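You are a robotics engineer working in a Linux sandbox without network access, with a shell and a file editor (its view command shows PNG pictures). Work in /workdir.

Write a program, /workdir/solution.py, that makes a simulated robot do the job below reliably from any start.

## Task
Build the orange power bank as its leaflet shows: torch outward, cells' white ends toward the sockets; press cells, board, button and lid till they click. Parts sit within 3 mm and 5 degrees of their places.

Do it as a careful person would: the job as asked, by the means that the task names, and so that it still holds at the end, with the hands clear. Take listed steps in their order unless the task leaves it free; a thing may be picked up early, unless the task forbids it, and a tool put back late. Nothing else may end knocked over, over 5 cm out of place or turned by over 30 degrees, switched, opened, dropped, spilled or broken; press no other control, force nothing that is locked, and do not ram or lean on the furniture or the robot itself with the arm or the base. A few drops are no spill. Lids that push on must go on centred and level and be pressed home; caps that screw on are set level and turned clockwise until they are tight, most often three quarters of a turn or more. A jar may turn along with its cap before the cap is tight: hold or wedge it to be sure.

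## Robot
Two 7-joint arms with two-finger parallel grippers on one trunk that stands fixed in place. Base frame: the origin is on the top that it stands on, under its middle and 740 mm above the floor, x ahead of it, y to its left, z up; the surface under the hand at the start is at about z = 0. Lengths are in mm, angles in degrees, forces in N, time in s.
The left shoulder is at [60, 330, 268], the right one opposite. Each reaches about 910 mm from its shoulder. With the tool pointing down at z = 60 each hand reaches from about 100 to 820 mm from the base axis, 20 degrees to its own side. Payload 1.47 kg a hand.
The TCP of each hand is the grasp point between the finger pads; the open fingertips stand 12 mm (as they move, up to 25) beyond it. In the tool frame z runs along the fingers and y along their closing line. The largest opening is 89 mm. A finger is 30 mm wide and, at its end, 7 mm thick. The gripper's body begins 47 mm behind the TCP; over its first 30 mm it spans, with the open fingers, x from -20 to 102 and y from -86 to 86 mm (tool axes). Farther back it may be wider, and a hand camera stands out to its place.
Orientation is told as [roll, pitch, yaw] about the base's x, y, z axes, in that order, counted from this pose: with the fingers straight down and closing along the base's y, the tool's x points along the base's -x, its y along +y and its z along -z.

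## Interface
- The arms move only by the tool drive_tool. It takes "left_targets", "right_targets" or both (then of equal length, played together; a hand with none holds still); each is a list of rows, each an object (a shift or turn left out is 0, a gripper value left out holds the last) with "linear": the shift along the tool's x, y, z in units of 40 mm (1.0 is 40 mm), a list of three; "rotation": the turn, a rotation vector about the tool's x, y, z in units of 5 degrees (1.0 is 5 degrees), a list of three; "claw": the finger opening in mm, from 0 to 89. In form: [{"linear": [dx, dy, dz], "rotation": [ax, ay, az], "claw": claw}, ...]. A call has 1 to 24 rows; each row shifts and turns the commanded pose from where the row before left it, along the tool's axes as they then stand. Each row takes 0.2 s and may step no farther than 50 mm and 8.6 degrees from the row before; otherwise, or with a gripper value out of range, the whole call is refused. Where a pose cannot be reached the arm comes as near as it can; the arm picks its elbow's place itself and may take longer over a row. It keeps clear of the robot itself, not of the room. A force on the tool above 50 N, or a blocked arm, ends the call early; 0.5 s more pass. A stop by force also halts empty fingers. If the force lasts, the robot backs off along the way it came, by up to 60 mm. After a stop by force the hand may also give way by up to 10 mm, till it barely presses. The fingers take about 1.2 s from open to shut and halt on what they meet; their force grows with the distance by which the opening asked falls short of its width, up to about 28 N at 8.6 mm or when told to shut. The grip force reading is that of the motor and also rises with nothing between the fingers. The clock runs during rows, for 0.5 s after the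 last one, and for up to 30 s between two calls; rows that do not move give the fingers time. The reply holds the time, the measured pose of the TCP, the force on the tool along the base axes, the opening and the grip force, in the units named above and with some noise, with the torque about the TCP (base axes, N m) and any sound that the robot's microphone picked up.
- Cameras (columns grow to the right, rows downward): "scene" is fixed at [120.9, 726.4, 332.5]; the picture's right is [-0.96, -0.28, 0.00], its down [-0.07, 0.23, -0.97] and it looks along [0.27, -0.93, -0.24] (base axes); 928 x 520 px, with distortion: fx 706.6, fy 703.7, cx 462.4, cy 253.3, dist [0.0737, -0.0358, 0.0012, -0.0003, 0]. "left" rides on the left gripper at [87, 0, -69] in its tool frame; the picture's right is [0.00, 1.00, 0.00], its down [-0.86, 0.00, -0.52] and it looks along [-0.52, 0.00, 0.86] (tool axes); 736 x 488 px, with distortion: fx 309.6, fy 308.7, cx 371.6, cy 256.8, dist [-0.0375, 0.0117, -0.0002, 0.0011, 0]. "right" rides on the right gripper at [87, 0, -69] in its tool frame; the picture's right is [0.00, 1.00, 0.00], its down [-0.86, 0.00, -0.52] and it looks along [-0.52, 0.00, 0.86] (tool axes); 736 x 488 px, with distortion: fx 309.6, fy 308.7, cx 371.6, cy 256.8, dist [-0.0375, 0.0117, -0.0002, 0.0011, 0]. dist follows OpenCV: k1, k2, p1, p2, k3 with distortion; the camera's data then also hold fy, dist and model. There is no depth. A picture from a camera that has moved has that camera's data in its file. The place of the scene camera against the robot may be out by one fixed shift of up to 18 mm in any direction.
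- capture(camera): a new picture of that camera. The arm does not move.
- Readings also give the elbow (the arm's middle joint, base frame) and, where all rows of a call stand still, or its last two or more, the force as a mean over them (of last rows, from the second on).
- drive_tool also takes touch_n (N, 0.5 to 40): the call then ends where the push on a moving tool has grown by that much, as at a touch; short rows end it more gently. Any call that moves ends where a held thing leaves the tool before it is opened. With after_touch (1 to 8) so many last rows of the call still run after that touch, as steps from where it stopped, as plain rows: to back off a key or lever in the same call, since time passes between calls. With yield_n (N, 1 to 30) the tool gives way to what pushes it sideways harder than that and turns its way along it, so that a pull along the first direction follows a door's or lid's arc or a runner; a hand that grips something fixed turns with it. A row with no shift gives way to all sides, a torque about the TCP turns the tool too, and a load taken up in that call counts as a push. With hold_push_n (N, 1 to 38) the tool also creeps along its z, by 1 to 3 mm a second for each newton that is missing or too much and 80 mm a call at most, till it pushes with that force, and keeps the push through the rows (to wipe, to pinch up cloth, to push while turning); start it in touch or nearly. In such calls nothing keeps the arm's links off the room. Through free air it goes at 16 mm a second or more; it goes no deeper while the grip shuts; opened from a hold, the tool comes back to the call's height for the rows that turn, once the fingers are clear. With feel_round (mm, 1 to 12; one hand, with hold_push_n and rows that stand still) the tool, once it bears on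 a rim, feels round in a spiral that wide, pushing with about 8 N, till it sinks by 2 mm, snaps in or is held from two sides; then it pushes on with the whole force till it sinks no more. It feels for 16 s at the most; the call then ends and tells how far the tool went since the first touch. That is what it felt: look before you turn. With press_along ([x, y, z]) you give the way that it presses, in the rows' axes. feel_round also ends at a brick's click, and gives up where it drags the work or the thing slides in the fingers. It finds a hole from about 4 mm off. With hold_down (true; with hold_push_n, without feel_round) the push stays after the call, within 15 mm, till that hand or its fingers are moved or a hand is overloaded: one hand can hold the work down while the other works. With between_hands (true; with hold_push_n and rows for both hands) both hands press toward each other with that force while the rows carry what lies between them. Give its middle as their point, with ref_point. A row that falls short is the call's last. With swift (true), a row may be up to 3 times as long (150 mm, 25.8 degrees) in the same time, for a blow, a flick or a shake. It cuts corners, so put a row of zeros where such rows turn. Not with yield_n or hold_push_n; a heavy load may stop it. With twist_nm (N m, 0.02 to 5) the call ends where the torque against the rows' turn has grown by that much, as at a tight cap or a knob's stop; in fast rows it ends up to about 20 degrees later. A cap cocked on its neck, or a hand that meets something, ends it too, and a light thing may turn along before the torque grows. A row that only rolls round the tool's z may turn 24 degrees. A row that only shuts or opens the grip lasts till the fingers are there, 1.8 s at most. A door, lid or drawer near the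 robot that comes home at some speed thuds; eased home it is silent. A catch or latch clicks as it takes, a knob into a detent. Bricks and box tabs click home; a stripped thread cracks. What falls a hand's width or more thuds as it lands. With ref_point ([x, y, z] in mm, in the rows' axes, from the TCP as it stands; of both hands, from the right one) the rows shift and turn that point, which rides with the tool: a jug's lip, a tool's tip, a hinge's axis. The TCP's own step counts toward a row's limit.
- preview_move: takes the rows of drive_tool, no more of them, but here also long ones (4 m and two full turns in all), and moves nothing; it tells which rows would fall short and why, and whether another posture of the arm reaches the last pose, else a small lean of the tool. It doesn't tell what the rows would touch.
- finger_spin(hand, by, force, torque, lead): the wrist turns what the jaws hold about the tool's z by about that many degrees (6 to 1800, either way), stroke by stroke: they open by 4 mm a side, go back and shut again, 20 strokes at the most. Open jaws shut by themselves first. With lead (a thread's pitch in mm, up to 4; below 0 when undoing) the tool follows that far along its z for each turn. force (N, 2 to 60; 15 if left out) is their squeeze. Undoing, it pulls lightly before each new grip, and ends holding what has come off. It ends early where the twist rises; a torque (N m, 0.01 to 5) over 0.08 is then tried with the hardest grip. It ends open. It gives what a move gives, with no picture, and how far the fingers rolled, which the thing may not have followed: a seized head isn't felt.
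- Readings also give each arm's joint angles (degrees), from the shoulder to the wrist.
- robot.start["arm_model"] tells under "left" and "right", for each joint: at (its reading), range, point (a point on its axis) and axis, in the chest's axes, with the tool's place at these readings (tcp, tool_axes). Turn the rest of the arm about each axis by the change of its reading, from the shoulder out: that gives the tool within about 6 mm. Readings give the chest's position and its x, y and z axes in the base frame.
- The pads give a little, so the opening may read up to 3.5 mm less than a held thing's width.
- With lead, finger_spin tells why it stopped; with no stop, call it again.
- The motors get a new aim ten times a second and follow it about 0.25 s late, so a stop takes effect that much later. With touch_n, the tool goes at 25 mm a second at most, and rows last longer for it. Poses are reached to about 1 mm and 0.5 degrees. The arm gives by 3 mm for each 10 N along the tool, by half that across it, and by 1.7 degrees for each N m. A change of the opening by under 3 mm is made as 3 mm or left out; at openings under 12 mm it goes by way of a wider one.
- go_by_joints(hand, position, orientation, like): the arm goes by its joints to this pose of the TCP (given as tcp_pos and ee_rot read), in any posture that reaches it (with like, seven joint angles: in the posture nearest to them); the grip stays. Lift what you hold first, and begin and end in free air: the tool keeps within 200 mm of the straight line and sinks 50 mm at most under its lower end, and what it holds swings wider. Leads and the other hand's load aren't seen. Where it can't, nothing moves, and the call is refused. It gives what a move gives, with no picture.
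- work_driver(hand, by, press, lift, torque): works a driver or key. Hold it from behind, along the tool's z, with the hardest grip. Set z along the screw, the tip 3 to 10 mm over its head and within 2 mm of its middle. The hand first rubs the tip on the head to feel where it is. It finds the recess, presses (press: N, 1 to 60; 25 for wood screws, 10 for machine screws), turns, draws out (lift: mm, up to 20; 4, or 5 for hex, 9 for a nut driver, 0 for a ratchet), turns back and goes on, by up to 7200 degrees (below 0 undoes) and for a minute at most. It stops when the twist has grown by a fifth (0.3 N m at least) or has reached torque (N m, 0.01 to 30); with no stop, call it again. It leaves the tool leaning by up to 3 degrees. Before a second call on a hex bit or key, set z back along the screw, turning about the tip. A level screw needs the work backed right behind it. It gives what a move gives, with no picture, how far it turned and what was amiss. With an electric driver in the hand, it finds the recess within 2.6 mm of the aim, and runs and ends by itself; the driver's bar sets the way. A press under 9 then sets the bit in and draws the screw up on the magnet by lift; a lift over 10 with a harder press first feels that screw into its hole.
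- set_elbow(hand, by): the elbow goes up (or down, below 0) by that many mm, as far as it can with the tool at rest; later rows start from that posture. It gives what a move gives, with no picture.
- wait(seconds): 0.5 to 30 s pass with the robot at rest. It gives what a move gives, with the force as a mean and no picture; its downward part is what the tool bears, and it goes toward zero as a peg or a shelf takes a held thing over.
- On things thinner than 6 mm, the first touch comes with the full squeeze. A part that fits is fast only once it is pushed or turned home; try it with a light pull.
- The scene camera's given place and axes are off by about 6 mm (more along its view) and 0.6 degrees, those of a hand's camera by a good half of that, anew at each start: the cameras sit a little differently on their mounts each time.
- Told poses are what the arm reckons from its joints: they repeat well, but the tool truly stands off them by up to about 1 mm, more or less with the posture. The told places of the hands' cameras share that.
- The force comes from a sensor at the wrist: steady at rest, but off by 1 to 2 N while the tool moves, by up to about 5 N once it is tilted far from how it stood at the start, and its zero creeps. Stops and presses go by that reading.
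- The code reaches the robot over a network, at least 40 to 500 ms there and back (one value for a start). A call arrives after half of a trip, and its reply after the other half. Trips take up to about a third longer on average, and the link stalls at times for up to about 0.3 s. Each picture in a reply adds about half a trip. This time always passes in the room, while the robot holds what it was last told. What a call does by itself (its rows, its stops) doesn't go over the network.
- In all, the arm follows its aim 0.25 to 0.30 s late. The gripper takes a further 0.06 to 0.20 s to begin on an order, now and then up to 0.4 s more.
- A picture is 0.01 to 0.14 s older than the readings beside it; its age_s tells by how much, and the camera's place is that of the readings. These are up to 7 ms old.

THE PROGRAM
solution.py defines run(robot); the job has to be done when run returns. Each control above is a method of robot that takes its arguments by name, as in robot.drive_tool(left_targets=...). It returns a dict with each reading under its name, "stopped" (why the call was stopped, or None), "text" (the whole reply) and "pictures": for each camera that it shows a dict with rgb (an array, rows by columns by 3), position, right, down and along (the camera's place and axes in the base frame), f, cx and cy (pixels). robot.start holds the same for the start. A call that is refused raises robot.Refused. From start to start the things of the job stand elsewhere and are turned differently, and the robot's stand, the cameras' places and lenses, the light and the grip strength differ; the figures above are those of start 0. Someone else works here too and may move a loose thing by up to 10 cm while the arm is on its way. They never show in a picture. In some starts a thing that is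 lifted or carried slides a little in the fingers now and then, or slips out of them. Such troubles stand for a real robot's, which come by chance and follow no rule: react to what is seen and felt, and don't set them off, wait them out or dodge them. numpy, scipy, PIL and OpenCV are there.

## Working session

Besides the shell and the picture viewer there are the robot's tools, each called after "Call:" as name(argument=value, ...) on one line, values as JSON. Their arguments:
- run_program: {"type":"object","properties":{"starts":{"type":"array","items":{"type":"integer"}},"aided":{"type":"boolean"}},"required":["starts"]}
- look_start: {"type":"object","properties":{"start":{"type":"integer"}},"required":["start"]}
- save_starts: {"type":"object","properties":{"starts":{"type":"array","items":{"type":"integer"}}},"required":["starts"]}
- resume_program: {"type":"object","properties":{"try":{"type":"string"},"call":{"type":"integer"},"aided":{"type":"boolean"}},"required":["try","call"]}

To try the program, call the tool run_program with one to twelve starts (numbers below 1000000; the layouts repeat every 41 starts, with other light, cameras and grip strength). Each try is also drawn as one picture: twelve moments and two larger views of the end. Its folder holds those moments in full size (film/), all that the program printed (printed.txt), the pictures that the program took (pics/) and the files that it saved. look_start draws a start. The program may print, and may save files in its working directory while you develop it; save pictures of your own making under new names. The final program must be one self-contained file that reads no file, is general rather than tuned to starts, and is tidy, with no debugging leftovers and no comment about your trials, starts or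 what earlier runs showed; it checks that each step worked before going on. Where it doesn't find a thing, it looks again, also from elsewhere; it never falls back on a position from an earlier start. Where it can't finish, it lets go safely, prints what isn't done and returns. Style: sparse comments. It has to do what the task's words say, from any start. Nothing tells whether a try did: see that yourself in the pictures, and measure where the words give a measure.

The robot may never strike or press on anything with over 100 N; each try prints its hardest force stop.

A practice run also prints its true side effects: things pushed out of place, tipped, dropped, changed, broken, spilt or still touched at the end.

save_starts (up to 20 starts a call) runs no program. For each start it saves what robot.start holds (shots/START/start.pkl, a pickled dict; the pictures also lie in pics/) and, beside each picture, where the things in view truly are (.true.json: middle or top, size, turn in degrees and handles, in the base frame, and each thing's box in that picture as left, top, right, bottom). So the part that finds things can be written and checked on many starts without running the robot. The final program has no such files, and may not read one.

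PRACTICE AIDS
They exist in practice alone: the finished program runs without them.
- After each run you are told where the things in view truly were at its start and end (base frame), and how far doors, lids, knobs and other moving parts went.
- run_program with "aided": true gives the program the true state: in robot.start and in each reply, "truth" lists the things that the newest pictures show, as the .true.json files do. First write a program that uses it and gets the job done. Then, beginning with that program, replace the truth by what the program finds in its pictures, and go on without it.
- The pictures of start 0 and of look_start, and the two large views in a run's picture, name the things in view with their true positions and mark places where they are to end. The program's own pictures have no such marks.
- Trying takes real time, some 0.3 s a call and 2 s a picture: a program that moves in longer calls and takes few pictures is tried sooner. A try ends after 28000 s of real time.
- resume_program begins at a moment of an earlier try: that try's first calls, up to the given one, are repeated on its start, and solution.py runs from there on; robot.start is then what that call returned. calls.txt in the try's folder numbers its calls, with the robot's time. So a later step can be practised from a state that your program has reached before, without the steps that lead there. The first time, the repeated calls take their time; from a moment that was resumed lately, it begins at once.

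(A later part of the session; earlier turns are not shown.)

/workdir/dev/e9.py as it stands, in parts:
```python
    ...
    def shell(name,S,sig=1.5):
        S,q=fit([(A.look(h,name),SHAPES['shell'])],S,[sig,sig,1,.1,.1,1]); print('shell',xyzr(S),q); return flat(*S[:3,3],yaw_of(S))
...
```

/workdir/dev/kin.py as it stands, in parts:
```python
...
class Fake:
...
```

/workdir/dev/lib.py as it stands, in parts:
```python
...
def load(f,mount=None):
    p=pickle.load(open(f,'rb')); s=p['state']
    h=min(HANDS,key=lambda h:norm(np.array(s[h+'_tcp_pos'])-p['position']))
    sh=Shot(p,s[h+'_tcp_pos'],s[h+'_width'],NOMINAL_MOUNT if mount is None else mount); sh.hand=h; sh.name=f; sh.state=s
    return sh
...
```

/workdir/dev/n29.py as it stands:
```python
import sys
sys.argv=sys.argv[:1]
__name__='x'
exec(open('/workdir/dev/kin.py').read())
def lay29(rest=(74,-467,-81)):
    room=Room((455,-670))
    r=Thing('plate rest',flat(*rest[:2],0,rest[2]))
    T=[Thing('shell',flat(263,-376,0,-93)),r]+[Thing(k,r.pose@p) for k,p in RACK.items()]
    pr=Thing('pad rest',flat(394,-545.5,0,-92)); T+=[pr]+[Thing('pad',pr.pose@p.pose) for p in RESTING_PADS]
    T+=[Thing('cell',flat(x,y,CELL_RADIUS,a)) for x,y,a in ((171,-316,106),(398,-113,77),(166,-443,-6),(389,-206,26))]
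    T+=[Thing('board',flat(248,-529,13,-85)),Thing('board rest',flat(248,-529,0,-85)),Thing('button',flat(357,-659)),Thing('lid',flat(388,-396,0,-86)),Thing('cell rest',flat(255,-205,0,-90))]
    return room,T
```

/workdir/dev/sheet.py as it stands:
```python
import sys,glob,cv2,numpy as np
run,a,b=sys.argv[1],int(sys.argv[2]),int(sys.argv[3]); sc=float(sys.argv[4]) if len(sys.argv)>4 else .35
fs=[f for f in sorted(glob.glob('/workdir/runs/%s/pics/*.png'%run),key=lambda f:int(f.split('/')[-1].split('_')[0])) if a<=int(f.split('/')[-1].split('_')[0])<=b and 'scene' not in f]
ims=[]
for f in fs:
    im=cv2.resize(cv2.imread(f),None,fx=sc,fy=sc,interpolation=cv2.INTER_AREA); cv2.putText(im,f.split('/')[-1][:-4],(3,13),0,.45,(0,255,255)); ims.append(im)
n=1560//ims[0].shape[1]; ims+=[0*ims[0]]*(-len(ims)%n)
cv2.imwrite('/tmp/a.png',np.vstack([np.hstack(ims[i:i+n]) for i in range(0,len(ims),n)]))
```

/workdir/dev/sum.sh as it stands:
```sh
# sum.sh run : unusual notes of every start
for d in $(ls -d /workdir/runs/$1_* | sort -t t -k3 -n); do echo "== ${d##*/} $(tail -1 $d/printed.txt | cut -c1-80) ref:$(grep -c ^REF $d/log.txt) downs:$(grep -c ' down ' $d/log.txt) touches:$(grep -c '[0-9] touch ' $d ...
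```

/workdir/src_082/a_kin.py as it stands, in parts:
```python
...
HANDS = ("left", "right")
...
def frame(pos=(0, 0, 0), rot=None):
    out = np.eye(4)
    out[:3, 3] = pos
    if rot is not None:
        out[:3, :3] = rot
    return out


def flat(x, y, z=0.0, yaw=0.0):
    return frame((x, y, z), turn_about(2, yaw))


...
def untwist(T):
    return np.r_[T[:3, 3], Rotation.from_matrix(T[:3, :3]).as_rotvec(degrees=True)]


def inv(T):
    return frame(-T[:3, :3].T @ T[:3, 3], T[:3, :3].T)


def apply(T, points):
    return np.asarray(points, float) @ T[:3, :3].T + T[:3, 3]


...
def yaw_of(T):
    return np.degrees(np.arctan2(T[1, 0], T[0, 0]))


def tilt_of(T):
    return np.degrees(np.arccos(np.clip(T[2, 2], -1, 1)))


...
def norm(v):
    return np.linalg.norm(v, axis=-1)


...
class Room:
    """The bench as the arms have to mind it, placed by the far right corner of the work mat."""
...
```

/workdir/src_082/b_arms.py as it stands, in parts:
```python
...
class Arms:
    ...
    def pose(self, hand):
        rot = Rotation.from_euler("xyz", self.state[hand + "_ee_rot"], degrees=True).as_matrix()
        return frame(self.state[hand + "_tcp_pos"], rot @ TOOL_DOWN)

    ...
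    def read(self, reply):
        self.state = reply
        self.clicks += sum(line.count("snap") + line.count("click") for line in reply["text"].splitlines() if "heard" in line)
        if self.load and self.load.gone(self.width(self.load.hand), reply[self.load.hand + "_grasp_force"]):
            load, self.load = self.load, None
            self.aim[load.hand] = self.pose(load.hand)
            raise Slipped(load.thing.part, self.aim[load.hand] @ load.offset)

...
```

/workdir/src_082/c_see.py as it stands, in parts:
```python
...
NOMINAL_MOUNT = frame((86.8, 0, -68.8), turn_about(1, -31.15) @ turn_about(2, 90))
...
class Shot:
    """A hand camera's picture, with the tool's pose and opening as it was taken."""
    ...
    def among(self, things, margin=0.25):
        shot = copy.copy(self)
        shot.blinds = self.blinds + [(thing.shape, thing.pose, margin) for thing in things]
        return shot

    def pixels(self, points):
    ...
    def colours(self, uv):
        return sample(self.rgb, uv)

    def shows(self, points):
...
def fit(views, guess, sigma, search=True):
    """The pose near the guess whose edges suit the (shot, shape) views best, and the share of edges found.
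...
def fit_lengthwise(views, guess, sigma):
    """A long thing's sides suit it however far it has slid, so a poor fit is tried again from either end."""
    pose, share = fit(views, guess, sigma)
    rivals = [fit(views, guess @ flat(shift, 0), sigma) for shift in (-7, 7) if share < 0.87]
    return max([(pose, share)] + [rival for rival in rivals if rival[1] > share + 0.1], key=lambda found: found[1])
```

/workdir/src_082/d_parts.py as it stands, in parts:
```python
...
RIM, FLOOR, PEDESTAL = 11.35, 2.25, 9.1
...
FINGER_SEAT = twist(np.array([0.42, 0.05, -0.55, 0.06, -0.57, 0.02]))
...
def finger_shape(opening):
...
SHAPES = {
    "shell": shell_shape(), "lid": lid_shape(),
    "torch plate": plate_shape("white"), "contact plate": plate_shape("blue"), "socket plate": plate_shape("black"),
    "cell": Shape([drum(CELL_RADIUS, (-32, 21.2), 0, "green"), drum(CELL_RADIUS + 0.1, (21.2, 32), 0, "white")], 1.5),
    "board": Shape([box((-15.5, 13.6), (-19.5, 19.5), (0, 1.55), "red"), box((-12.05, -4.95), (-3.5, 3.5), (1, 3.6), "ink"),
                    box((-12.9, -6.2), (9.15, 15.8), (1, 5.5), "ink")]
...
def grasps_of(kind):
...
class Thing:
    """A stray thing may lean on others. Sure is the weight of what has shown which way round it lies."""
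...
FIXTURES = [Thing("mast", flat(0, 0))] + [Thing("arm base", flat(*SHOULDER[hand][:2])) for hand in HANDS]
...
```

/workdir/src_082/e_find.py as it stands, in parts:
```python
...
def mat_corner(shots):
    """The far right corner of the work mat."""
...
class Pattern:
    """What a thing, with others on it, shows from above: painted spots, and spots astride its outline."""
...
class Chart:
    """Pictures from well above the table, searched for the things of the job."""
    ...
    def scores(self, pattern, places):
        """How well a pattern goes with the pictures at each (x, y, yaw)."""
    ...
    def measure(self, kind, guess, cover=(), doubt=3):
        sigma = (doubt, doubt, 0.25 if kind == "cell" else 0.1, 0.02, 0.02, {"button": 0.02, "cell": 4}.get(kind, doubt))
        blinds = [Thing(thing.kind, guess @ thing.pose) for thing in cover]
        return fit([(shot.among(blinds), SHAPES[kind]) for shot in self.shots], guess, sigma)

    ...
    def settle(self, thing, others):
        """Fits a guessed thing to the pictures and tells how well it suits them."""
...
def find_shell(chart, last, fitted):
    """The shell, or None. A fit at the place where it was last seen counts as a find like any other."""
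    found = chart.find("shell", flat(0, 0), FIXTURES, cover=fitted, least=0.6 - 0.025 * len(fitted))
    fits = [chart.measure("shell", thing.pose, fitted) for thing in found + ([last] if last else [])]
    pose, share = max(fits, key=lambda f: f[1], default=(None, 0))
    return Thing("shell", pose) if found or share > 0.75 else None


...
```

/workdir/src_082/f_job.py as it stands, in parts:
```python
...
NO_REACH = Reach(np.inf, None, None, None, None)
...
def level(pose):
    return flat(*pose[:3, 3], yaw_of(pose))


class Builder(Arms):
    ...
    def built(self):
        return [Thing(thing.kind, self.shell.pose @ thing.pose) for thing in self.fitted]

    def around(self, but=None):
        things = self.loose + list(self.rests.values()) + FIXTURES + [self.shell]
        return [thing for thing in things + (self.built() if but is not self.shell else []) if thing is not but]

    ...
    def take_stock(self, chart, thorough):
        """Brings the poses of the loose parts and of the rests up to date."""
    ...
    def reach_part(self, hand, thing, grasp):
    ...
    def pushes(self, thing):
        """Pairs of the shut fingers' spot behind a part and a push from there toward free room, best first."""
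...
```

```bash
cd /workdir && cat > dev/replay.py <<'E'
"""Rebuilds shots from the pictures of an unaided run."""
import sys,glob,json
exec(open('/workdir/dev/n29.py').read())
def pic(run,n):
    f=[f for f in glob.glob('/workdir/runs/%s/pics/%03d_*.png'%(run,n)) if 'scene' not in f][0]
    d=json.load(open(f[:-4]+'.json')); d['rgb']=cv2.imread(f)[...,::-1]
    axes=Rotation.from_matrix(np.array([d[k] for k in ("right","down","along")],float).T).as_matrix()
    tool=frame(d['position'],axes)@inv(frame((87,0,-69),NOMINAL_MOUNT[:3,:3]))
    return d,tool[:3,3],f.split('_')[-1][:-4]
def shot_of(run,n,opening,mount=NOMINAL_MOUNT):
    d,tcp,h=pic(run,n); s=Shot(d,tcp,opening,mount); s.blinds=[(finger_shape(round(opening)),s.tool@FINGER_SEAT,1.0)]; return s
def mount_of(run,ns):
    views=[]
    for n,w in zip(ns,(88.8,50,15)):
        s=shot_of(run,n,w); s.camera,s.blinds=NOMINAL_MOUNT,[]; views.append((s,finger_shape(w)))
    seat,_=fit(views,FINGER_SEAT,[4,3,4,.4,.4,.4]); seat,share=fit(views,seat,[1,1,1,.3,.3,.3],False)
    print('mount',share,untwist(inv(FINGER_SEAT)@seat)); return FINGER_SEAT@inv(seat)@NOMINAL_MOUNT
def said(s,what,kind,a=None,b=None,c=None):
    if what in('find','confirm','hunt'):
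        if what=='hunt': print('   %s %s %.2f %.2f %s yaw %.0f tilt %.0f'%(what,kind,a,b,c[:3,3],yaw_of(c),tilt_of(c)))
    elif isinstance(a,np.ndarray): print(what,kind,untwist(inv(a)@b),c)
    elif what=='plan': print(what,kind,a.hand,a.cost)
    else: print(what,kind,a,b,c)
Chart.note=said
class Rep(Builder):
    note=said
    def __init__(s): super().__init__(Fake())
E
cat > /tmp/r.py <<'E'
exec(open('/workdir/dev/replay.py').read())
del Thing.among
run='083_start256'
M={'left':mount_of(run,(12,15,19)),'right':mount_of(run,(509,512,515))}
B=Rep(); B.mount=M
first=[shot_of(run,n,0,M['left']).among(FIXTURES,2.) for n in (22,27,32)]
B.room=Room(np.array(mat_corner(first))-[5,0]); B.shell=find_shell(Chart(first,B.room),None,[]); B.take_stock(Chart(first,B.room),False)
print(B.shell.pose[:3,3],[t.kind for t in B.loose])
for i in range(2):
    k=B.todo.pop(0); B.fitted.append(Thing(*k))
B.lost['socket plate']=B.shell.pose@flat(90,0,45)
pickle.dump((M,B.room.front,B.room.mat_right,B.shell.pose,{k:t.pose for k,t in B.rests.items()}),open('/tmp/s256.pkl','wb'))
for ns,h in (((196,200,204,208,212),'left'),((216,220,223,228,232),'left'),((640,644,647,650,654),'right')):
    shots=[shot_of(run,n,0,M[h]).among(FIXTURES,2.) for n in ns]; C=Chart(shots,B.room)
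    if h=='right': B.lost['socket plate']=flat(280,-111,0,90)
    B.shell=find_shell(C,B.shell,B.fitted); B.take_stock(C,False)
    th=[t for t in B.loose if t.part=='socket plate']
    print(ns,[(t.kind,t.pose[:3,3],round(yaw_of(t.pose)),round(tilt_of(t.pose))) for t in th],'shell',B.shell.pose[:3,3],yaw_of(B.shell.pose))
    for t in th:
        print('picks',sorted((round(B.reach_part(h,t,g).cost+g.price),h,g.width) for g in grasps_of(t.kind) for h in HANDS if B.reach_part(h,t,g) is not NO_REACH)[:5],'pushes',len(B.pushes(t)))
E
python3 /tmp/r.py 2>&1 | cut -c1-220
```

```text
mount 0.969484560255193 [ 4.4 -2.  -9.5 -0.2 -0.4 -0.2]
mount 0.9462014378128975 [-2.2 -0.7  0.3 -0.3  0.1  0. ]
[ 276.2 -170.7    0.1] ['lid', 'cell', 'cell', 'cell', 'cell', 'torch plate', 'contact plate', 'socket plate', 'board', 'button', 'pad', 'pad']
   hunt socket plate 0.12 0.09 [ 371.8 -172.6    2. ] yaw -1 tilt 1
   hunt socket plate 0.12 0.08 [ 371.4 -167.7    1.8] yaw -1 tilt 0
   hunt socket plate 0.12 0.00 [ 200.  -323.2    4. ] yaw -63 tilt 4
   hunt socket plate 0.12 0.00 [ 206.7 -319.9    4. ] yaw -64 tilt 4
   hunt socket plate 0.00 0.53 [ 137.5 -487.1    3.3] yaw -92 tilt 6
   hunt socket plate 0.00 0.52 [ 136.8 -489.8    0.2] yaw 90 tilt 4
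   hunt socket plate 0.00 0.64 [ 115.5 -489.7    0.4] yaw -90 tilt 9
   hunt socket plate 0.00 0.63 [ 109.6 -487.1    3. ] yaw -90 tilt 6
   hunt socket plate 0.00 0.38 [ 121.  -483.3   21.1] yaw 88 tilt 91
   hunt socket plate 0.00 0.53 [ 128.2 -489.8    0.1] yaw 91 tilt 1
   hunt socket plate 0.00 0.05 [ 56.1 -26.5  11.8] yaw -47 tilt 9
   hunt socket plate 0.00 0.32 [ 137.4 -483.2   20.8] yaw 85 tilt 92
   hunt socket plate 0.00 0.22 [ 63.1 -15.9  17.8] yaw 3 tilt 8
   hunt socket plate 0.00 0.06 [ 42.8 -32.8   4. ] yaw -45 tilt 0
   hunt socket plate 0.00 0.07 [ 135.8 -482.    22.5] yaw -65 tilt 90
   hunt lying socket plate 0.00 0.42 [ 363.1 -170.7    9.9] yaw -172 tilt 2
(196, 200, 204, 208, 212) [('socket plate', array([ 115.5, -489.7,    0.4]), -90, 9)] shell [ 281.2 -171.8    0.1] 0.24759348458249805
picks [] pushes 0
   hunt socket plate 0.12 0.10 [ 371.6 -173.5    1.7] yaw -0 tilt 0
   hunt socket plate 0.12 0.08 [ 371.1 -167.1    1.8] yaw -1 tilt 1
   hunt socket plate 0.12 0.00 [ 201.2 -322.6    4. ] yaw -63 tilt 3
   hunt socket plate 0.12 0.00 [ 206.8 -319.7    3.9] yaw -64 tilt 3
   hunt socket plate 0.00 0.34 [ 156.9 -487.     3.1] yaw -91 tilt 1
   hunt socket plate 0.00 0.37 [ 155.6 -489.6    0.1] yaw 91 tilt 1
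   hunt socket plate 0.00 0.55 [ 129.4 -486.9    3. ] yaw -90 tilt 7
   hunt socket plate 0.00 0.54 [ 130.2 -489.7    0.2] yaw -90 tilt 9
   hunt socket plate 0.00 0.51 [ 128.3 -489.7    0.1] yaw -90 tilt 1
   hunt socket plate 0.00 0.16 [ 62.  -13.1  16.1] yaw 8 tilt 10
   hunt socket plate 0.00 0.27 [ 123.3 -485.5   20.8] yaw 88 tilt 91
   hunt socket plate 0.00 0.02 [ 57.1 -25.6  10.7] yaw -54 tilt 3
   hunt socket plate 0.00 0.17 [ 161.7 -486.    21.2] yaw -89 tilt 90
   hunt socket plate 0.00 0.01 [ 52.5 -37.2   4. ] yaw -42 tilt 1
   hunt socket plate 0.00 0.26 [ 135.  -487.1   21. ] yaw -90 tilt 90
   hunt socket plate 0.00 0.00 [ 52.6 -42.9  11.6] yaw -47 tilt 4
(216, 220, 223, 228, 232) [('socket plate', array([ 129.4, -486.9,    3. ]), -90, 7)] shell [ 281.3 -171.7    0.1] 0.221165854185045
picks [] pushes 0
   hunt socket plate 0.12 0.02 [ 365.9 -163.     3.2] yaw 3 tilt 2
   hunt socket plate 0.12 0.03 [ 365.6 -156.7    3.2] yaw 3 tilt 2
   hunt socket plate 0.12 0.12 [ 205.4 -318.2    3.9] yaw -63 tilt 1
   hunt socket plate 0.12 0.12 [ 208.1 -321.1    4.2] yaw -64 tilt 10
   hunt socket plate 0.00 0.25 [ 59.1 -21.3  11. ] yaw 4 tilt 11
   hunt socket plate 0.00 0.10 [ 53.5 -35.1  12.5] yaw 121 tilt 4
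   hunt socket plate 0.00 0.25 [ 52.3 -19.5   4. ] yaw 165 tilt 0
   hunt socket plate 0.00 0.15 [ 37.5 -40.1   4.1] yaw 122 tilt 1
   hunt socket plate 0.00 0.11 [ 47.3 -40.2   8.5] yaw 118 tilt 3
   hunt socket plate 0.00 0.05 [ 36.5 -38.9   0.2] yaw 125 tilt 4
   hunt socket plate 0.00 0.00 [ 47.  -21.6   0. ] yaw 155 tilt 1
   hunt socket plate 0.00 0.02 [ 47.4 -40.5  22.3] yaw 133 tilt 90
   hunt socket plate 0.00 0.13 [ 274.4 -111.6   21.7] yaw 89 tilt 90
   hunt socket plate 0.00 0.23 [  34.3 -491.4    0.5] yaw 90 tilt 16
   hunt socket plate 0.00 0.01 [  37.5 -489.5    3.5] yaw 90 tilt 1
   hunt socket plate 0.00 0.01 [ 32.2 -50.3  19.7] yaw 119 tilt 90
(640, 644, 647, 650, 654) [] shell [ 275.  -167.4    0.3] 3.0163673630745573
```

```bash
cd /workdir && sed -n '/^def likeness/,/^def /p' src/c_see.py | head -24 | cut -c1-190; grep -n "^ALONG_SLOT" src/d_parts.py; sed -n '/^def shell_shape/,/^SHAPES/p' src/d_parts.py | cut -c1-200; cat > /tmp/r.py <<'E'
exec(open('/workdir/dev/replay.py').read())
del Thing.among
run='083_start256'
M,f,m,sp,rests=pickle.load(open('/tmp/s256.pkl','rb'))
B=Rep(); B.mount=M; B.room=Room((f,m)); B.shell=Thing('shell',flat(275,-167.4,0,3)); B.rests={k:Thing(k,p) for k,p in rests.items()}
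for i in range(2): B.fitted.append(Thing(*B.todo.pop(0)))
shots=[shot_of(run,n,0,M['right']).among(FIXTURES,2.) for n in (640,644,647,650,654)]; C=Chart(shots,B.room)
T=flat(280,-111,0,89); P=Pattern([Thing('socket plate',np.eye(4))])
print('score',C.scores(P,np.array([[280+dx,-111+dy,89.] for dx in (0,) for dy in (-2,-1,0,1,2)])), C.measure('socket plate',T))
for s in C.shots: print(s.shows(apply(T,P.spots)).sum(), s.colours(s.pixels(apply(T,P.spots))[None])[0].round().tolist())
th=Thing('socket plate',T,True); print(C.settle(th,B.around()),th.pose[:3,3])
sh=[shot_of(run,n,14,M['right']) for n in (561,565,568)]
pose,share=fit([(s,SHAPES['socket plate']) for s in sh],T,[3,3,1.5,.02,4,3]); print('plate',pose[:3,3],yaw_of(pose),tilt_of(pose),share, 'tool',sh[2].tool[:3,3], untwist(inv(pose)@sh[2].tool))
B.shell.pose=flat(281.3,-171.7,0,.2)
for n in (579,582,589,596,602,605,613,622):
    s=shot_of(run,n,2,M['right']); seat=flat(90.45,0,FLOOR)
    best=None
    for dx in (0,-3,-6):
        p,sh_=fit_lengthwise([(s.among(B.built(),1.),B.shell.shape)],B.shell.pose@flat(dx,0),[3,3,.8,.1,.1,2])
        if best is None or sh_>best[1]: best=p,sh_
    B.shell.pose=level(best[0]); o=inv(B.shell.pose@seat)@s.tool
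    print(n,'shell',B.shell.pose[:3,3],round(yaw_of(B.shell.pose),1),round(best[1],2),'tool in seat',o[:3,3],o[:3,0],o[:3,2])
    g=[g for g in grasps_of('socket plate') if g.direct]; guess=min((s.tool@inv(x.pose) for x in g),key=lambda G:norm(untwist(inv(B.shell.pose@seat)@G)[3:]))
    for d in (1.5,4):
        p,k=fit([(s,SHAPES['socket plate'])],guess,d*np.r_[.02,1,1,1.4,.03,.03]); print('     load',d,untwist(inv(guess)@p),round(k,2))
E
python3 /tmp/r.py 2>&1 | cut -c1-260
```

```text
def likeness(rgb, paint):
    """How well colours go with a paint, from 0 to 1, in light or shade."""
    r, g, b = np.moveaxis(rgb, -1, 0)
    total = r + g + b + 30
    u, v = (r - g) / total, ((r + g) / 2 - b) / total
    chroma = np.hypot(u, v)
    if paint in HUES:
        hue, spread = HUES[paint]
        return ramp(chroma, 0.06, 0.13) * ramp(np.abs(wrap(np.degrees(np.arctan2(v, u)) - hue)), 1.3 * spread, 0.7 * spread)
    if paint == "black":
        return ramp(total, 260, 150)
    if paint in TONES:
        return ramp(chroma, 0.16, 0.09) * np.interp(rgb.mean(-1), TONES[paint], (0, 1, 1, 0))
    return ramp(chroma, 0.16, 0.09) if paint in ("white", "grey") else np.ones_like(total)


def visible_edges(shot, shape, pose):
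247:ALONG_SLOT = [(0, 0), (0, 3), (0, -3), (0, 0), (0, 6), (0, -6)]
def shell_shape():
    inner = (-20.75, 20.75)
    solids = [box((-94, 94), inner, (0, FLOOR)), box((55.05, 86.1), (-15, 15), (0, PEDESTAL))]
    for s in SIDES:
        solids += [box((-94, 94), (s * 20.75, s * 23.2), (0, RIM)), box((s * 92.2, s * 94), inner, (0, 5.2))]
        solids += [box((t * 92.2, t * 94), (s * 18.1, s * 20.75), (0, RIM)) for t in SIDES]
        y, z = s * 11.35, (1, FLOOR + 0.12)
        for plus, minus in ((-31, -77.15), (41.5, -4.65)):
            solids += [box((plus - 6.55, plus + 6.55), (y - 1.3, y + 1.3), z, "ink"),
                       box((plus - 1.3, plus + 1.3), (y - 6.55, y + 6.55), z, "ink"),
                       box((minus - 4.27, minus + 4.27), (y - 1.3, y + 1.3), z, "ink")]
    ribs = (((-88.7, -86.1), RIM), ((-20, -18.5), 10), ((-15.13, -13.6), 10), ((52.5, 55.05), RIM), ((86.1, 88.7), PEDESTAL))
    solids += [box(x, inner, (0, top)) for x, top in ribs]
    solids += [box(x, (-1.5, 1.5), (0, RIM)) for x in ((-86.1, -20), (-13.6, 52.5))]
    tabs = [box(x, (s * 6, s * 16), (4, 16)) for x in ((-86.4, -85.6), (52.2, 53.2)) for s in SIDES]
    return Shape(solids, 2.5, tabs)


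def lid_shape():
    solids = [box((-94, 94), (-23.2, 23.2), (12.6, 15)), drum(6.88, (14, 15.1), 2, "ink", (BUTTON_X, 0))]
    for s in SIDES:
        solids += [box((-94, 94), (s * 20.75, s * 23.2), (0, 12.6)), box((s * 92.2, s * 94), (-18.1, 18.1), (9, 12.6))]
        solids += [box((t * 92.2, t * 94), (s * 18.1, s * 20.75), (0, 12.6)) for t in SIDES]
    return Shape(solids, 2.0)


def plate_shape(paint):
    return Shape([Solid([(-20.27, 0), (20.27, 0), (20.27, 19.1), (18.37, 21), (-18.37, 21), (-20.27, 19.1)], -1.24, 1.24, 0, paint)], 1.0)


SHAPES = {
score [0.4 0.5 0.3 0.1 0.1] (array([[   0. ,   -1. ,   -0. ,  282.6],
       [   1. ,    0. ,   -0. , -111.7],
       [   0. ,   -0. ,    1. ,    0.1],
       [   0. ,    0. ,    0. ,    1. ]]), np.float64(0.6338545999437096))
6 [[17.0, 32.0, 40.0], [8.0, 20.0, 23.0], [17.0, 40.0, 48.0], [8.0, 28.0, 37.0], [30.0, 34.0, 35.0], [27.0, 31.0, 33.0], [22.0, 27.0, 30.0], [20.0, 38.0, 44.0]]
8 [[51.0, 63.0, 67.0], [54.0, 64.0, 68.0], [47.0, 58.0, 62.0], [47.0, 69.0, 76.0], [51.0, 63.0, 66.0], [52.0, 62.0, 65.0], [45.0, 56.0, 59.0], [43.0, 68.0, 76.0]]
8 [[53.0, 70.0, 75.0], [53.0, 67.0, 72.0], [54.0, 67.0, 72.0], [41.0, 68.0, 78.0], [53.0, 69.0, 75.0], [54.0, 67.0, 71.0], [54.0, 66.0, 71.0], [41.0, 67.0, 77.0]]
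8 [[21.0, 31.0, 35.0], [20.0, 29.0, 33.0], [21.0, 33.0, 37.0], [6.0, 19.0, 23.0], [48.0, 55.0, 57.0], [48.0, 54.0, 55.0], [40.0, 48.0, 50.0], [25.0, 40.0, 44.0]]
8 [[15.0, 37.0, 46.0], [8.0, 22.0, 27.0], [17.0, 38.0, 45.0], [15.0, 44.0, 53.0], [14.0, 23.0, 27.0], [15.0, 24.0, 27.0], [13.0, 23.0, 27.0], [16.0, 45.0, 54.0]]
0.3769658481198443 [ 282.8 -111.6    0.5]
plate [ 277.5 -112.5    0.1] 90.0006631559641 0.09659945049415582 0.8817592533712623 tool [ 277.1 -113.5   77.4] [  -1.1    0.4   77.3  127.3 -127.1    0.5]
579 shell [ 287.  -171.6    0.8] 0.2 0.92 tool in seat [-3.1 -0.  78.7] [ 0.  1. -0.] [-0. -0. -1.]
     load 1.5 [ 0.  -1.  -0.3  0.2  0.  -0. ] 0.64
     load 4 [ 0.  -2.9 -3.2 -0.1  0.  -0. ] 0.76
582 shell [ 287.1 -171.3    0.8] 0.3 0.97 tool in seat [-0.2  2.6 55.9] [ 0.  1. -0.] [-0. -0. -1.]
     load 1.5 [ 0.  -0.7 -0.3  0.1  0.  -0. ] 0.77
     load 4 [ 0.2  0.5 -1.2 -0.5  0.  -0.1] 0.81
589 shell [ 283.9 -171.8    1.1] 1.0 0.92 tool in seat [ 3.5  2.4 55.5] [0. 1. 0.] [-0.  0. -1.]
     load 1.5 [ 0.   1.2 -0.9 -0.5  0.  -0. ] 0.09
     load 4 [ 0.   0.4 -2.2 -0.6  0.  -0. ] 0.12
596 shell [ 283.7 -169.2    1.1] 1.9 0.97 tool in seat [-0.1 -1.4 55.8] [ 0.  1. -0.] [-0. -0. -1.]
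     load 1.5 [ 0.  -0.8 -0.3  0.2  0.  -0. ] 0.79
     load 4 [ 0.1 -0.7 -3.1  0.   0.  -0.1] 0.89
602 shell [ 283.7 -169.     1. ] 1.9 0.97 tool in seat [-0.4  2.6 80.2] [-0.  1.  0.] [-0.  0. -1.]
     load 1.5 [ 0.  -1.  -0.4  0.2  0.  -0. ] 0.82
     load 4 [ 0.1 -2.3 -2.3  0.2  0.  -0.1] 0.85
605 shell [ 284.  -169.3    1. ] 1.9 0.97 tool in seat [-0.3  3.  54.6] [-0.  1.  0.] [-0.  0. -1.]
     load 1.5 [ 0.  -0.7 -0.3  0.1  0.  -0. ] 0.74
     load 4 [ 0.1 -0.6 -0.4 -0.   0.  -0.1] 0.76
613 shell [ 281.8 -169.2    1.3] 2.7 0.91 tool in seat [ 2.6  1.9 55.3] [0. 1. 0.] [ 0.  0. -1.]
     load 1.5 [ 0.  -0.5  0.2  0.1  0.  -0. ] 0.09
     load 4 [ 0.  -0.8 -0.2 -0.2  0.  -0. ] 0.1
622 shell [ 282.2 -166.7    1.2] 3.4 0.96 tool in seat [-3.  -1.3 52.6] [-0.  1. -0.] [-0. -0. -1.]
     load 1.5 [ 0.  -1.7  0.   0.5 -0.  -0. ] 0.56
     load 4 [ 0.  -4.6 -0.   0.7  0.  -0. ] 0.58
```

```bash
cd /workdir && echo "--- true slides of plates"; grep -h "SLIDE.*plate" runs/0[4-8]*/log.txt | sed -E 's/^>> #[0-9]+ //' | cut -c1-90 | tail -25; echo "--- wide fits"; for f in runs/0[4-8]*/log.txt; do awk -v F=$f '/>> #[0-9]+ load .*plate/{ if($2==p){print substr(F,6,14), prev; print substr(F,6,14), $0} p=$2; prev=$0; next} /slid .*plate/{print substr(F,6,14),"   SLID"}' $f; done | sed -E 's/>> #//; s/ +/ /g' | cut -c1-150 | tail -90; echo "--- slot"; grep -h " slot " runs/0[5-8]*/log.txt | awk '{print $(NF-1)}' | sort -n | uniq -c | awk '{printf "%s:%s ",$2,$1}'
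```

```text
--- true slides of plates
SLIDE socket plate [-1.41  0.63  6.    0.  ] w 2.7
SLIDE torch plate [-1.51 -1.36 -0.83  0.  ] w 2.4
SLIDE contact plate [ 0.42 -1.04  1.85  0.  ] w 2.4
SLIDE contact plate [ 3.6   0.23 15.4   0.  ] w 0.0
SLIDE socket plate [-5.22 10.68 33.44  0.  ] w 2.9
SLIDE socket plate [ 0.8   9.67 21.2   0.  ] w 0.0
SLIDE torch plate [ 0.4  -0.77  2.03  0.  ] w 2.5
SLIDE contact plate [ 6.88 -0.39 36.98  0.  ] w 0.0
SLIDE contact plate [ 0.78 -1.3  34.4   0.  ] w 0.0
SLIDE lying contact plate [ 4.89  4.59 22.79  0.  ] w 29.5
SLIDE socket plate [-1.74 -1.3  -0.34  0.  ] w 2.3
SLIDE lying contact plate [ 0.49  0.22 17.58  0.  ] w 31.1
SLIDE socket plate [-2.37  0.93 14.9   0.  ] w 0.0
SLIDE socket plate [-1.58 -1.51  0.45  0.  ] w 2.3
SLIDE socket plate [-1.01  1.84 -0.28  0.  ] w 2.3
SLIDE torch plate [0.53 0.15 3.8  0.  ] w 2.5
SLIDE socket plate [-0.61 -0.    2.1   0.  ] w 2.4
SLIDE socket plate [-0.01 -0.64  2.45  0.  ] w 2.3
SLIDE torch plate [ 5.43 -4.61 31.09  0.  ] w 0.0
SLIDE socket plate [ 0.51 -0.3   2.03  0.  ] w 2.4
SLIDE torch plate [0.97 1.8  0.5  0.  ] w 2.4
SLIDE contact plate [ 0.15 -2.09 -0.2   0.  ] w 2.4
SLIDE contact plate [-2.54 -0.8   1.13  0.  ] w 2.4
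SLIDE torch plate [-0.28 -0.65  2.89  0.  ] w 40.6
SLIDE socket plate [-0.05 -0.67  2.4   0.  ] w 40.6
--- wide fits
044_start3/log 178 load torch plate [-0. 0.03 0.14 0.21 -0. -0. ] 0.36 | true-fit [-0.6 0. -0.3] -1 tilt 0
044_start3/log 178 load torch plate [-0.04 -5.1 0.37 -4.37 -0.02 -0.03] 0.44 | true-fit [-4.1 3.8 -0.5] -0 tilt 0
046_start3/log 122 load torch plate [ 0. 0.56 0.35 0.8 -0. 0. ] 0.59 | true-fit [0.5 0.1 0.1] 0 tilt 0
046_start3/log 122 load torch plate [-0. 0.02 1.14 1.19 -0.01 -0. ] 0.59 | true-fit [ 0.2 0.5 -0.7] 0 tilt 0
047_start3/log 70 load torch plate [ 0. 0.28 0.49 0.42 -0. 0. ] 0.49 | true-fit [ 0.1 0.5 -1. ] -0 tilt 0
047_start3/log 70 load torch plate [-0.01 -0.39 1.8 1.64 -0.02 -0. ] 0.52 | true-fit [-0.4 1. -2.3] -0 tilt 0
049_start3/log 70 load torch plate [ 0. 0.38 0.57 0.67 -0. 0. ] 0.49 | true-fit [-0.1 -0.3 -0.6] 0 tilt 0
049_start3/log 70 load torch plate [ 0.01 -0.96 2.39 1.34 -0.02 0.01] 0.52 | true-fit [-1. 0.7 -2.4] 0 tilt 0
050_start3/log 70 load torch plate [-0. 0.34 -0.01 0.45 -0. -0. ] 0.6 | true-fit [ 0.2 -0.2 -0. ] 0 tilt 0
050_start3/log 70 load torch plate [-0.01 0.4 0.02 0.57 -0.01 -0. ] 0.6 | true-fit [ 0.3 -0.2 -0.1] 0 tilt 0
050_start44/lo 70 load torch plate [-0. 0.41 0.32 0.19 -0. -0. ] 0.59 | true-fit [ 0. 0.5 -0.4] -0 tilt 0
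050_start44/lo 70 load torch plate [-0.01 1.82 0.56 5.77 -0.01 -0.01] 0.57 | true-fit [ 1. -0.6 -0.7] -0 tilt 0
050_start44/lo 520 load socket plate [ 0. 0.22 -0.26 0.11 0. 0. ] 0.52 | true-fit [ 0.3 -0.7 0.7] -0 tilt 0
050_start44/lo 520 load socket plate [ 0.03 1.21 -1.63 0.72 0.01 0.02] 0.51 | true-fit [ 1. -1.4 2. ] -0 tilt 0
053_start85/lo 74 load torch plate [0. 0.56 0.3 0.92 0. 0. ] 0.49 | true-fit [-0.2 -0.8 0.3] -0 tilt 0
053_start85/lo 74 load torch plate [ 0. -0.08 1.3 1.55 0. 0. ] 0.52 | true-fit [-0.6 -0.4 -0.7] -0 tilt 0
056_start126/l 115 load torch plate [-0. 0.77 0.39 0.73 0. -0. ] 0.59 | true-fit [0. 0.2 0.2] 0 tilt 0
056_start126/l 115 load torch plate [-0. 0.92 0.58 1.43 0. -0. ] 0.58 | true-fit [0.1 0.1 0. ] 0 tilt 0
057_start126/l 72 load torch plate [-0. 0.1 0.55 -1.24 -0. -0. ] 0.61 | true-fit [-0.2 0.3 -0.7] -1 tilt 0
057_start126/l 72 load torch plate [-0.01 -0.39 0.59 -2.1 -0. -0.01] 0.63 | true-fit [-0.5 0.7 -0.7] -1 tilt 0
059_start167/l 71 load torch plate [-0. 0.5 0.48 0.73 -0. -0. ] 0.49 | true-fit [-0.3 -0.2 0.2] -0 tilt 0
059_start167/l 71 load torch plate [-0.01 -0.25 1.92 2.01 -0.02 -0.01] 0.52 | true-fit [-0.8 0.4 -1.2] -0 tilt 0
074_start64/lo 119 load contact plate [-0.01 -0.55 -0. -0.69 0. 0. ] 0.62 | true-fit [ 0.1 -0.9 0.8] 0 tilt 0
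074_start64/lo 119 load contact plate [-0.01 -0.69 0.59 -1.64 0.02 0.01] 0.64 | true-fit [ 0. -0.9 0.2] 0 tilt 0
080_start238/l 106 load contact plate [ 0.28 -0. -1. 0. -0.3 -0. ] 0.62 | true-fit [-0.3 0.8 -0.3] 0 tilt 0
080_start238/l 106 load contact plate [ 0.15 -0.01 -1.44 0. -0.54 -0. ] 0.61 | true-fit [-0.2 0.8 0.1] 0 tilt 0
080_start238/l SLID
080_start29/lo 77 load torch plate [0.34 0. 0.26 0. 0.62 0. ] 0.54 | true-fit [ 0.2 0.4 -0.2] 0 tilt 0
080_start29/lo 77 load torch plate [ 8.35 -0.01 2.76 0.07 -7.93 0.03] 0.83 | true-fit [ 0.6 8.4 -2.8] 0 tilt 0
080_start29/lo SLID
--- slot
-6.9:1 -0.8:1 -0.6:1 -0.5:16 -0.4:14 -0.3:13 -0.2:16 -0.1:17 -0.0:2 0.0:11 0.1:17 0.2:18 0.3:17 0.4:20 0.5:10 0.6:2 0.9:1 1.3:1 
```

```bash
cd /workdir && python3 dev/sheet.py 083_start252 0 1400 0.13 && cp /tmp/a.png /tmp/b.png; python3 -c "
import cv2; print(cv2.imread('/tmp/b.png').shape)"
```

```text
(630, 1536, 3)
```

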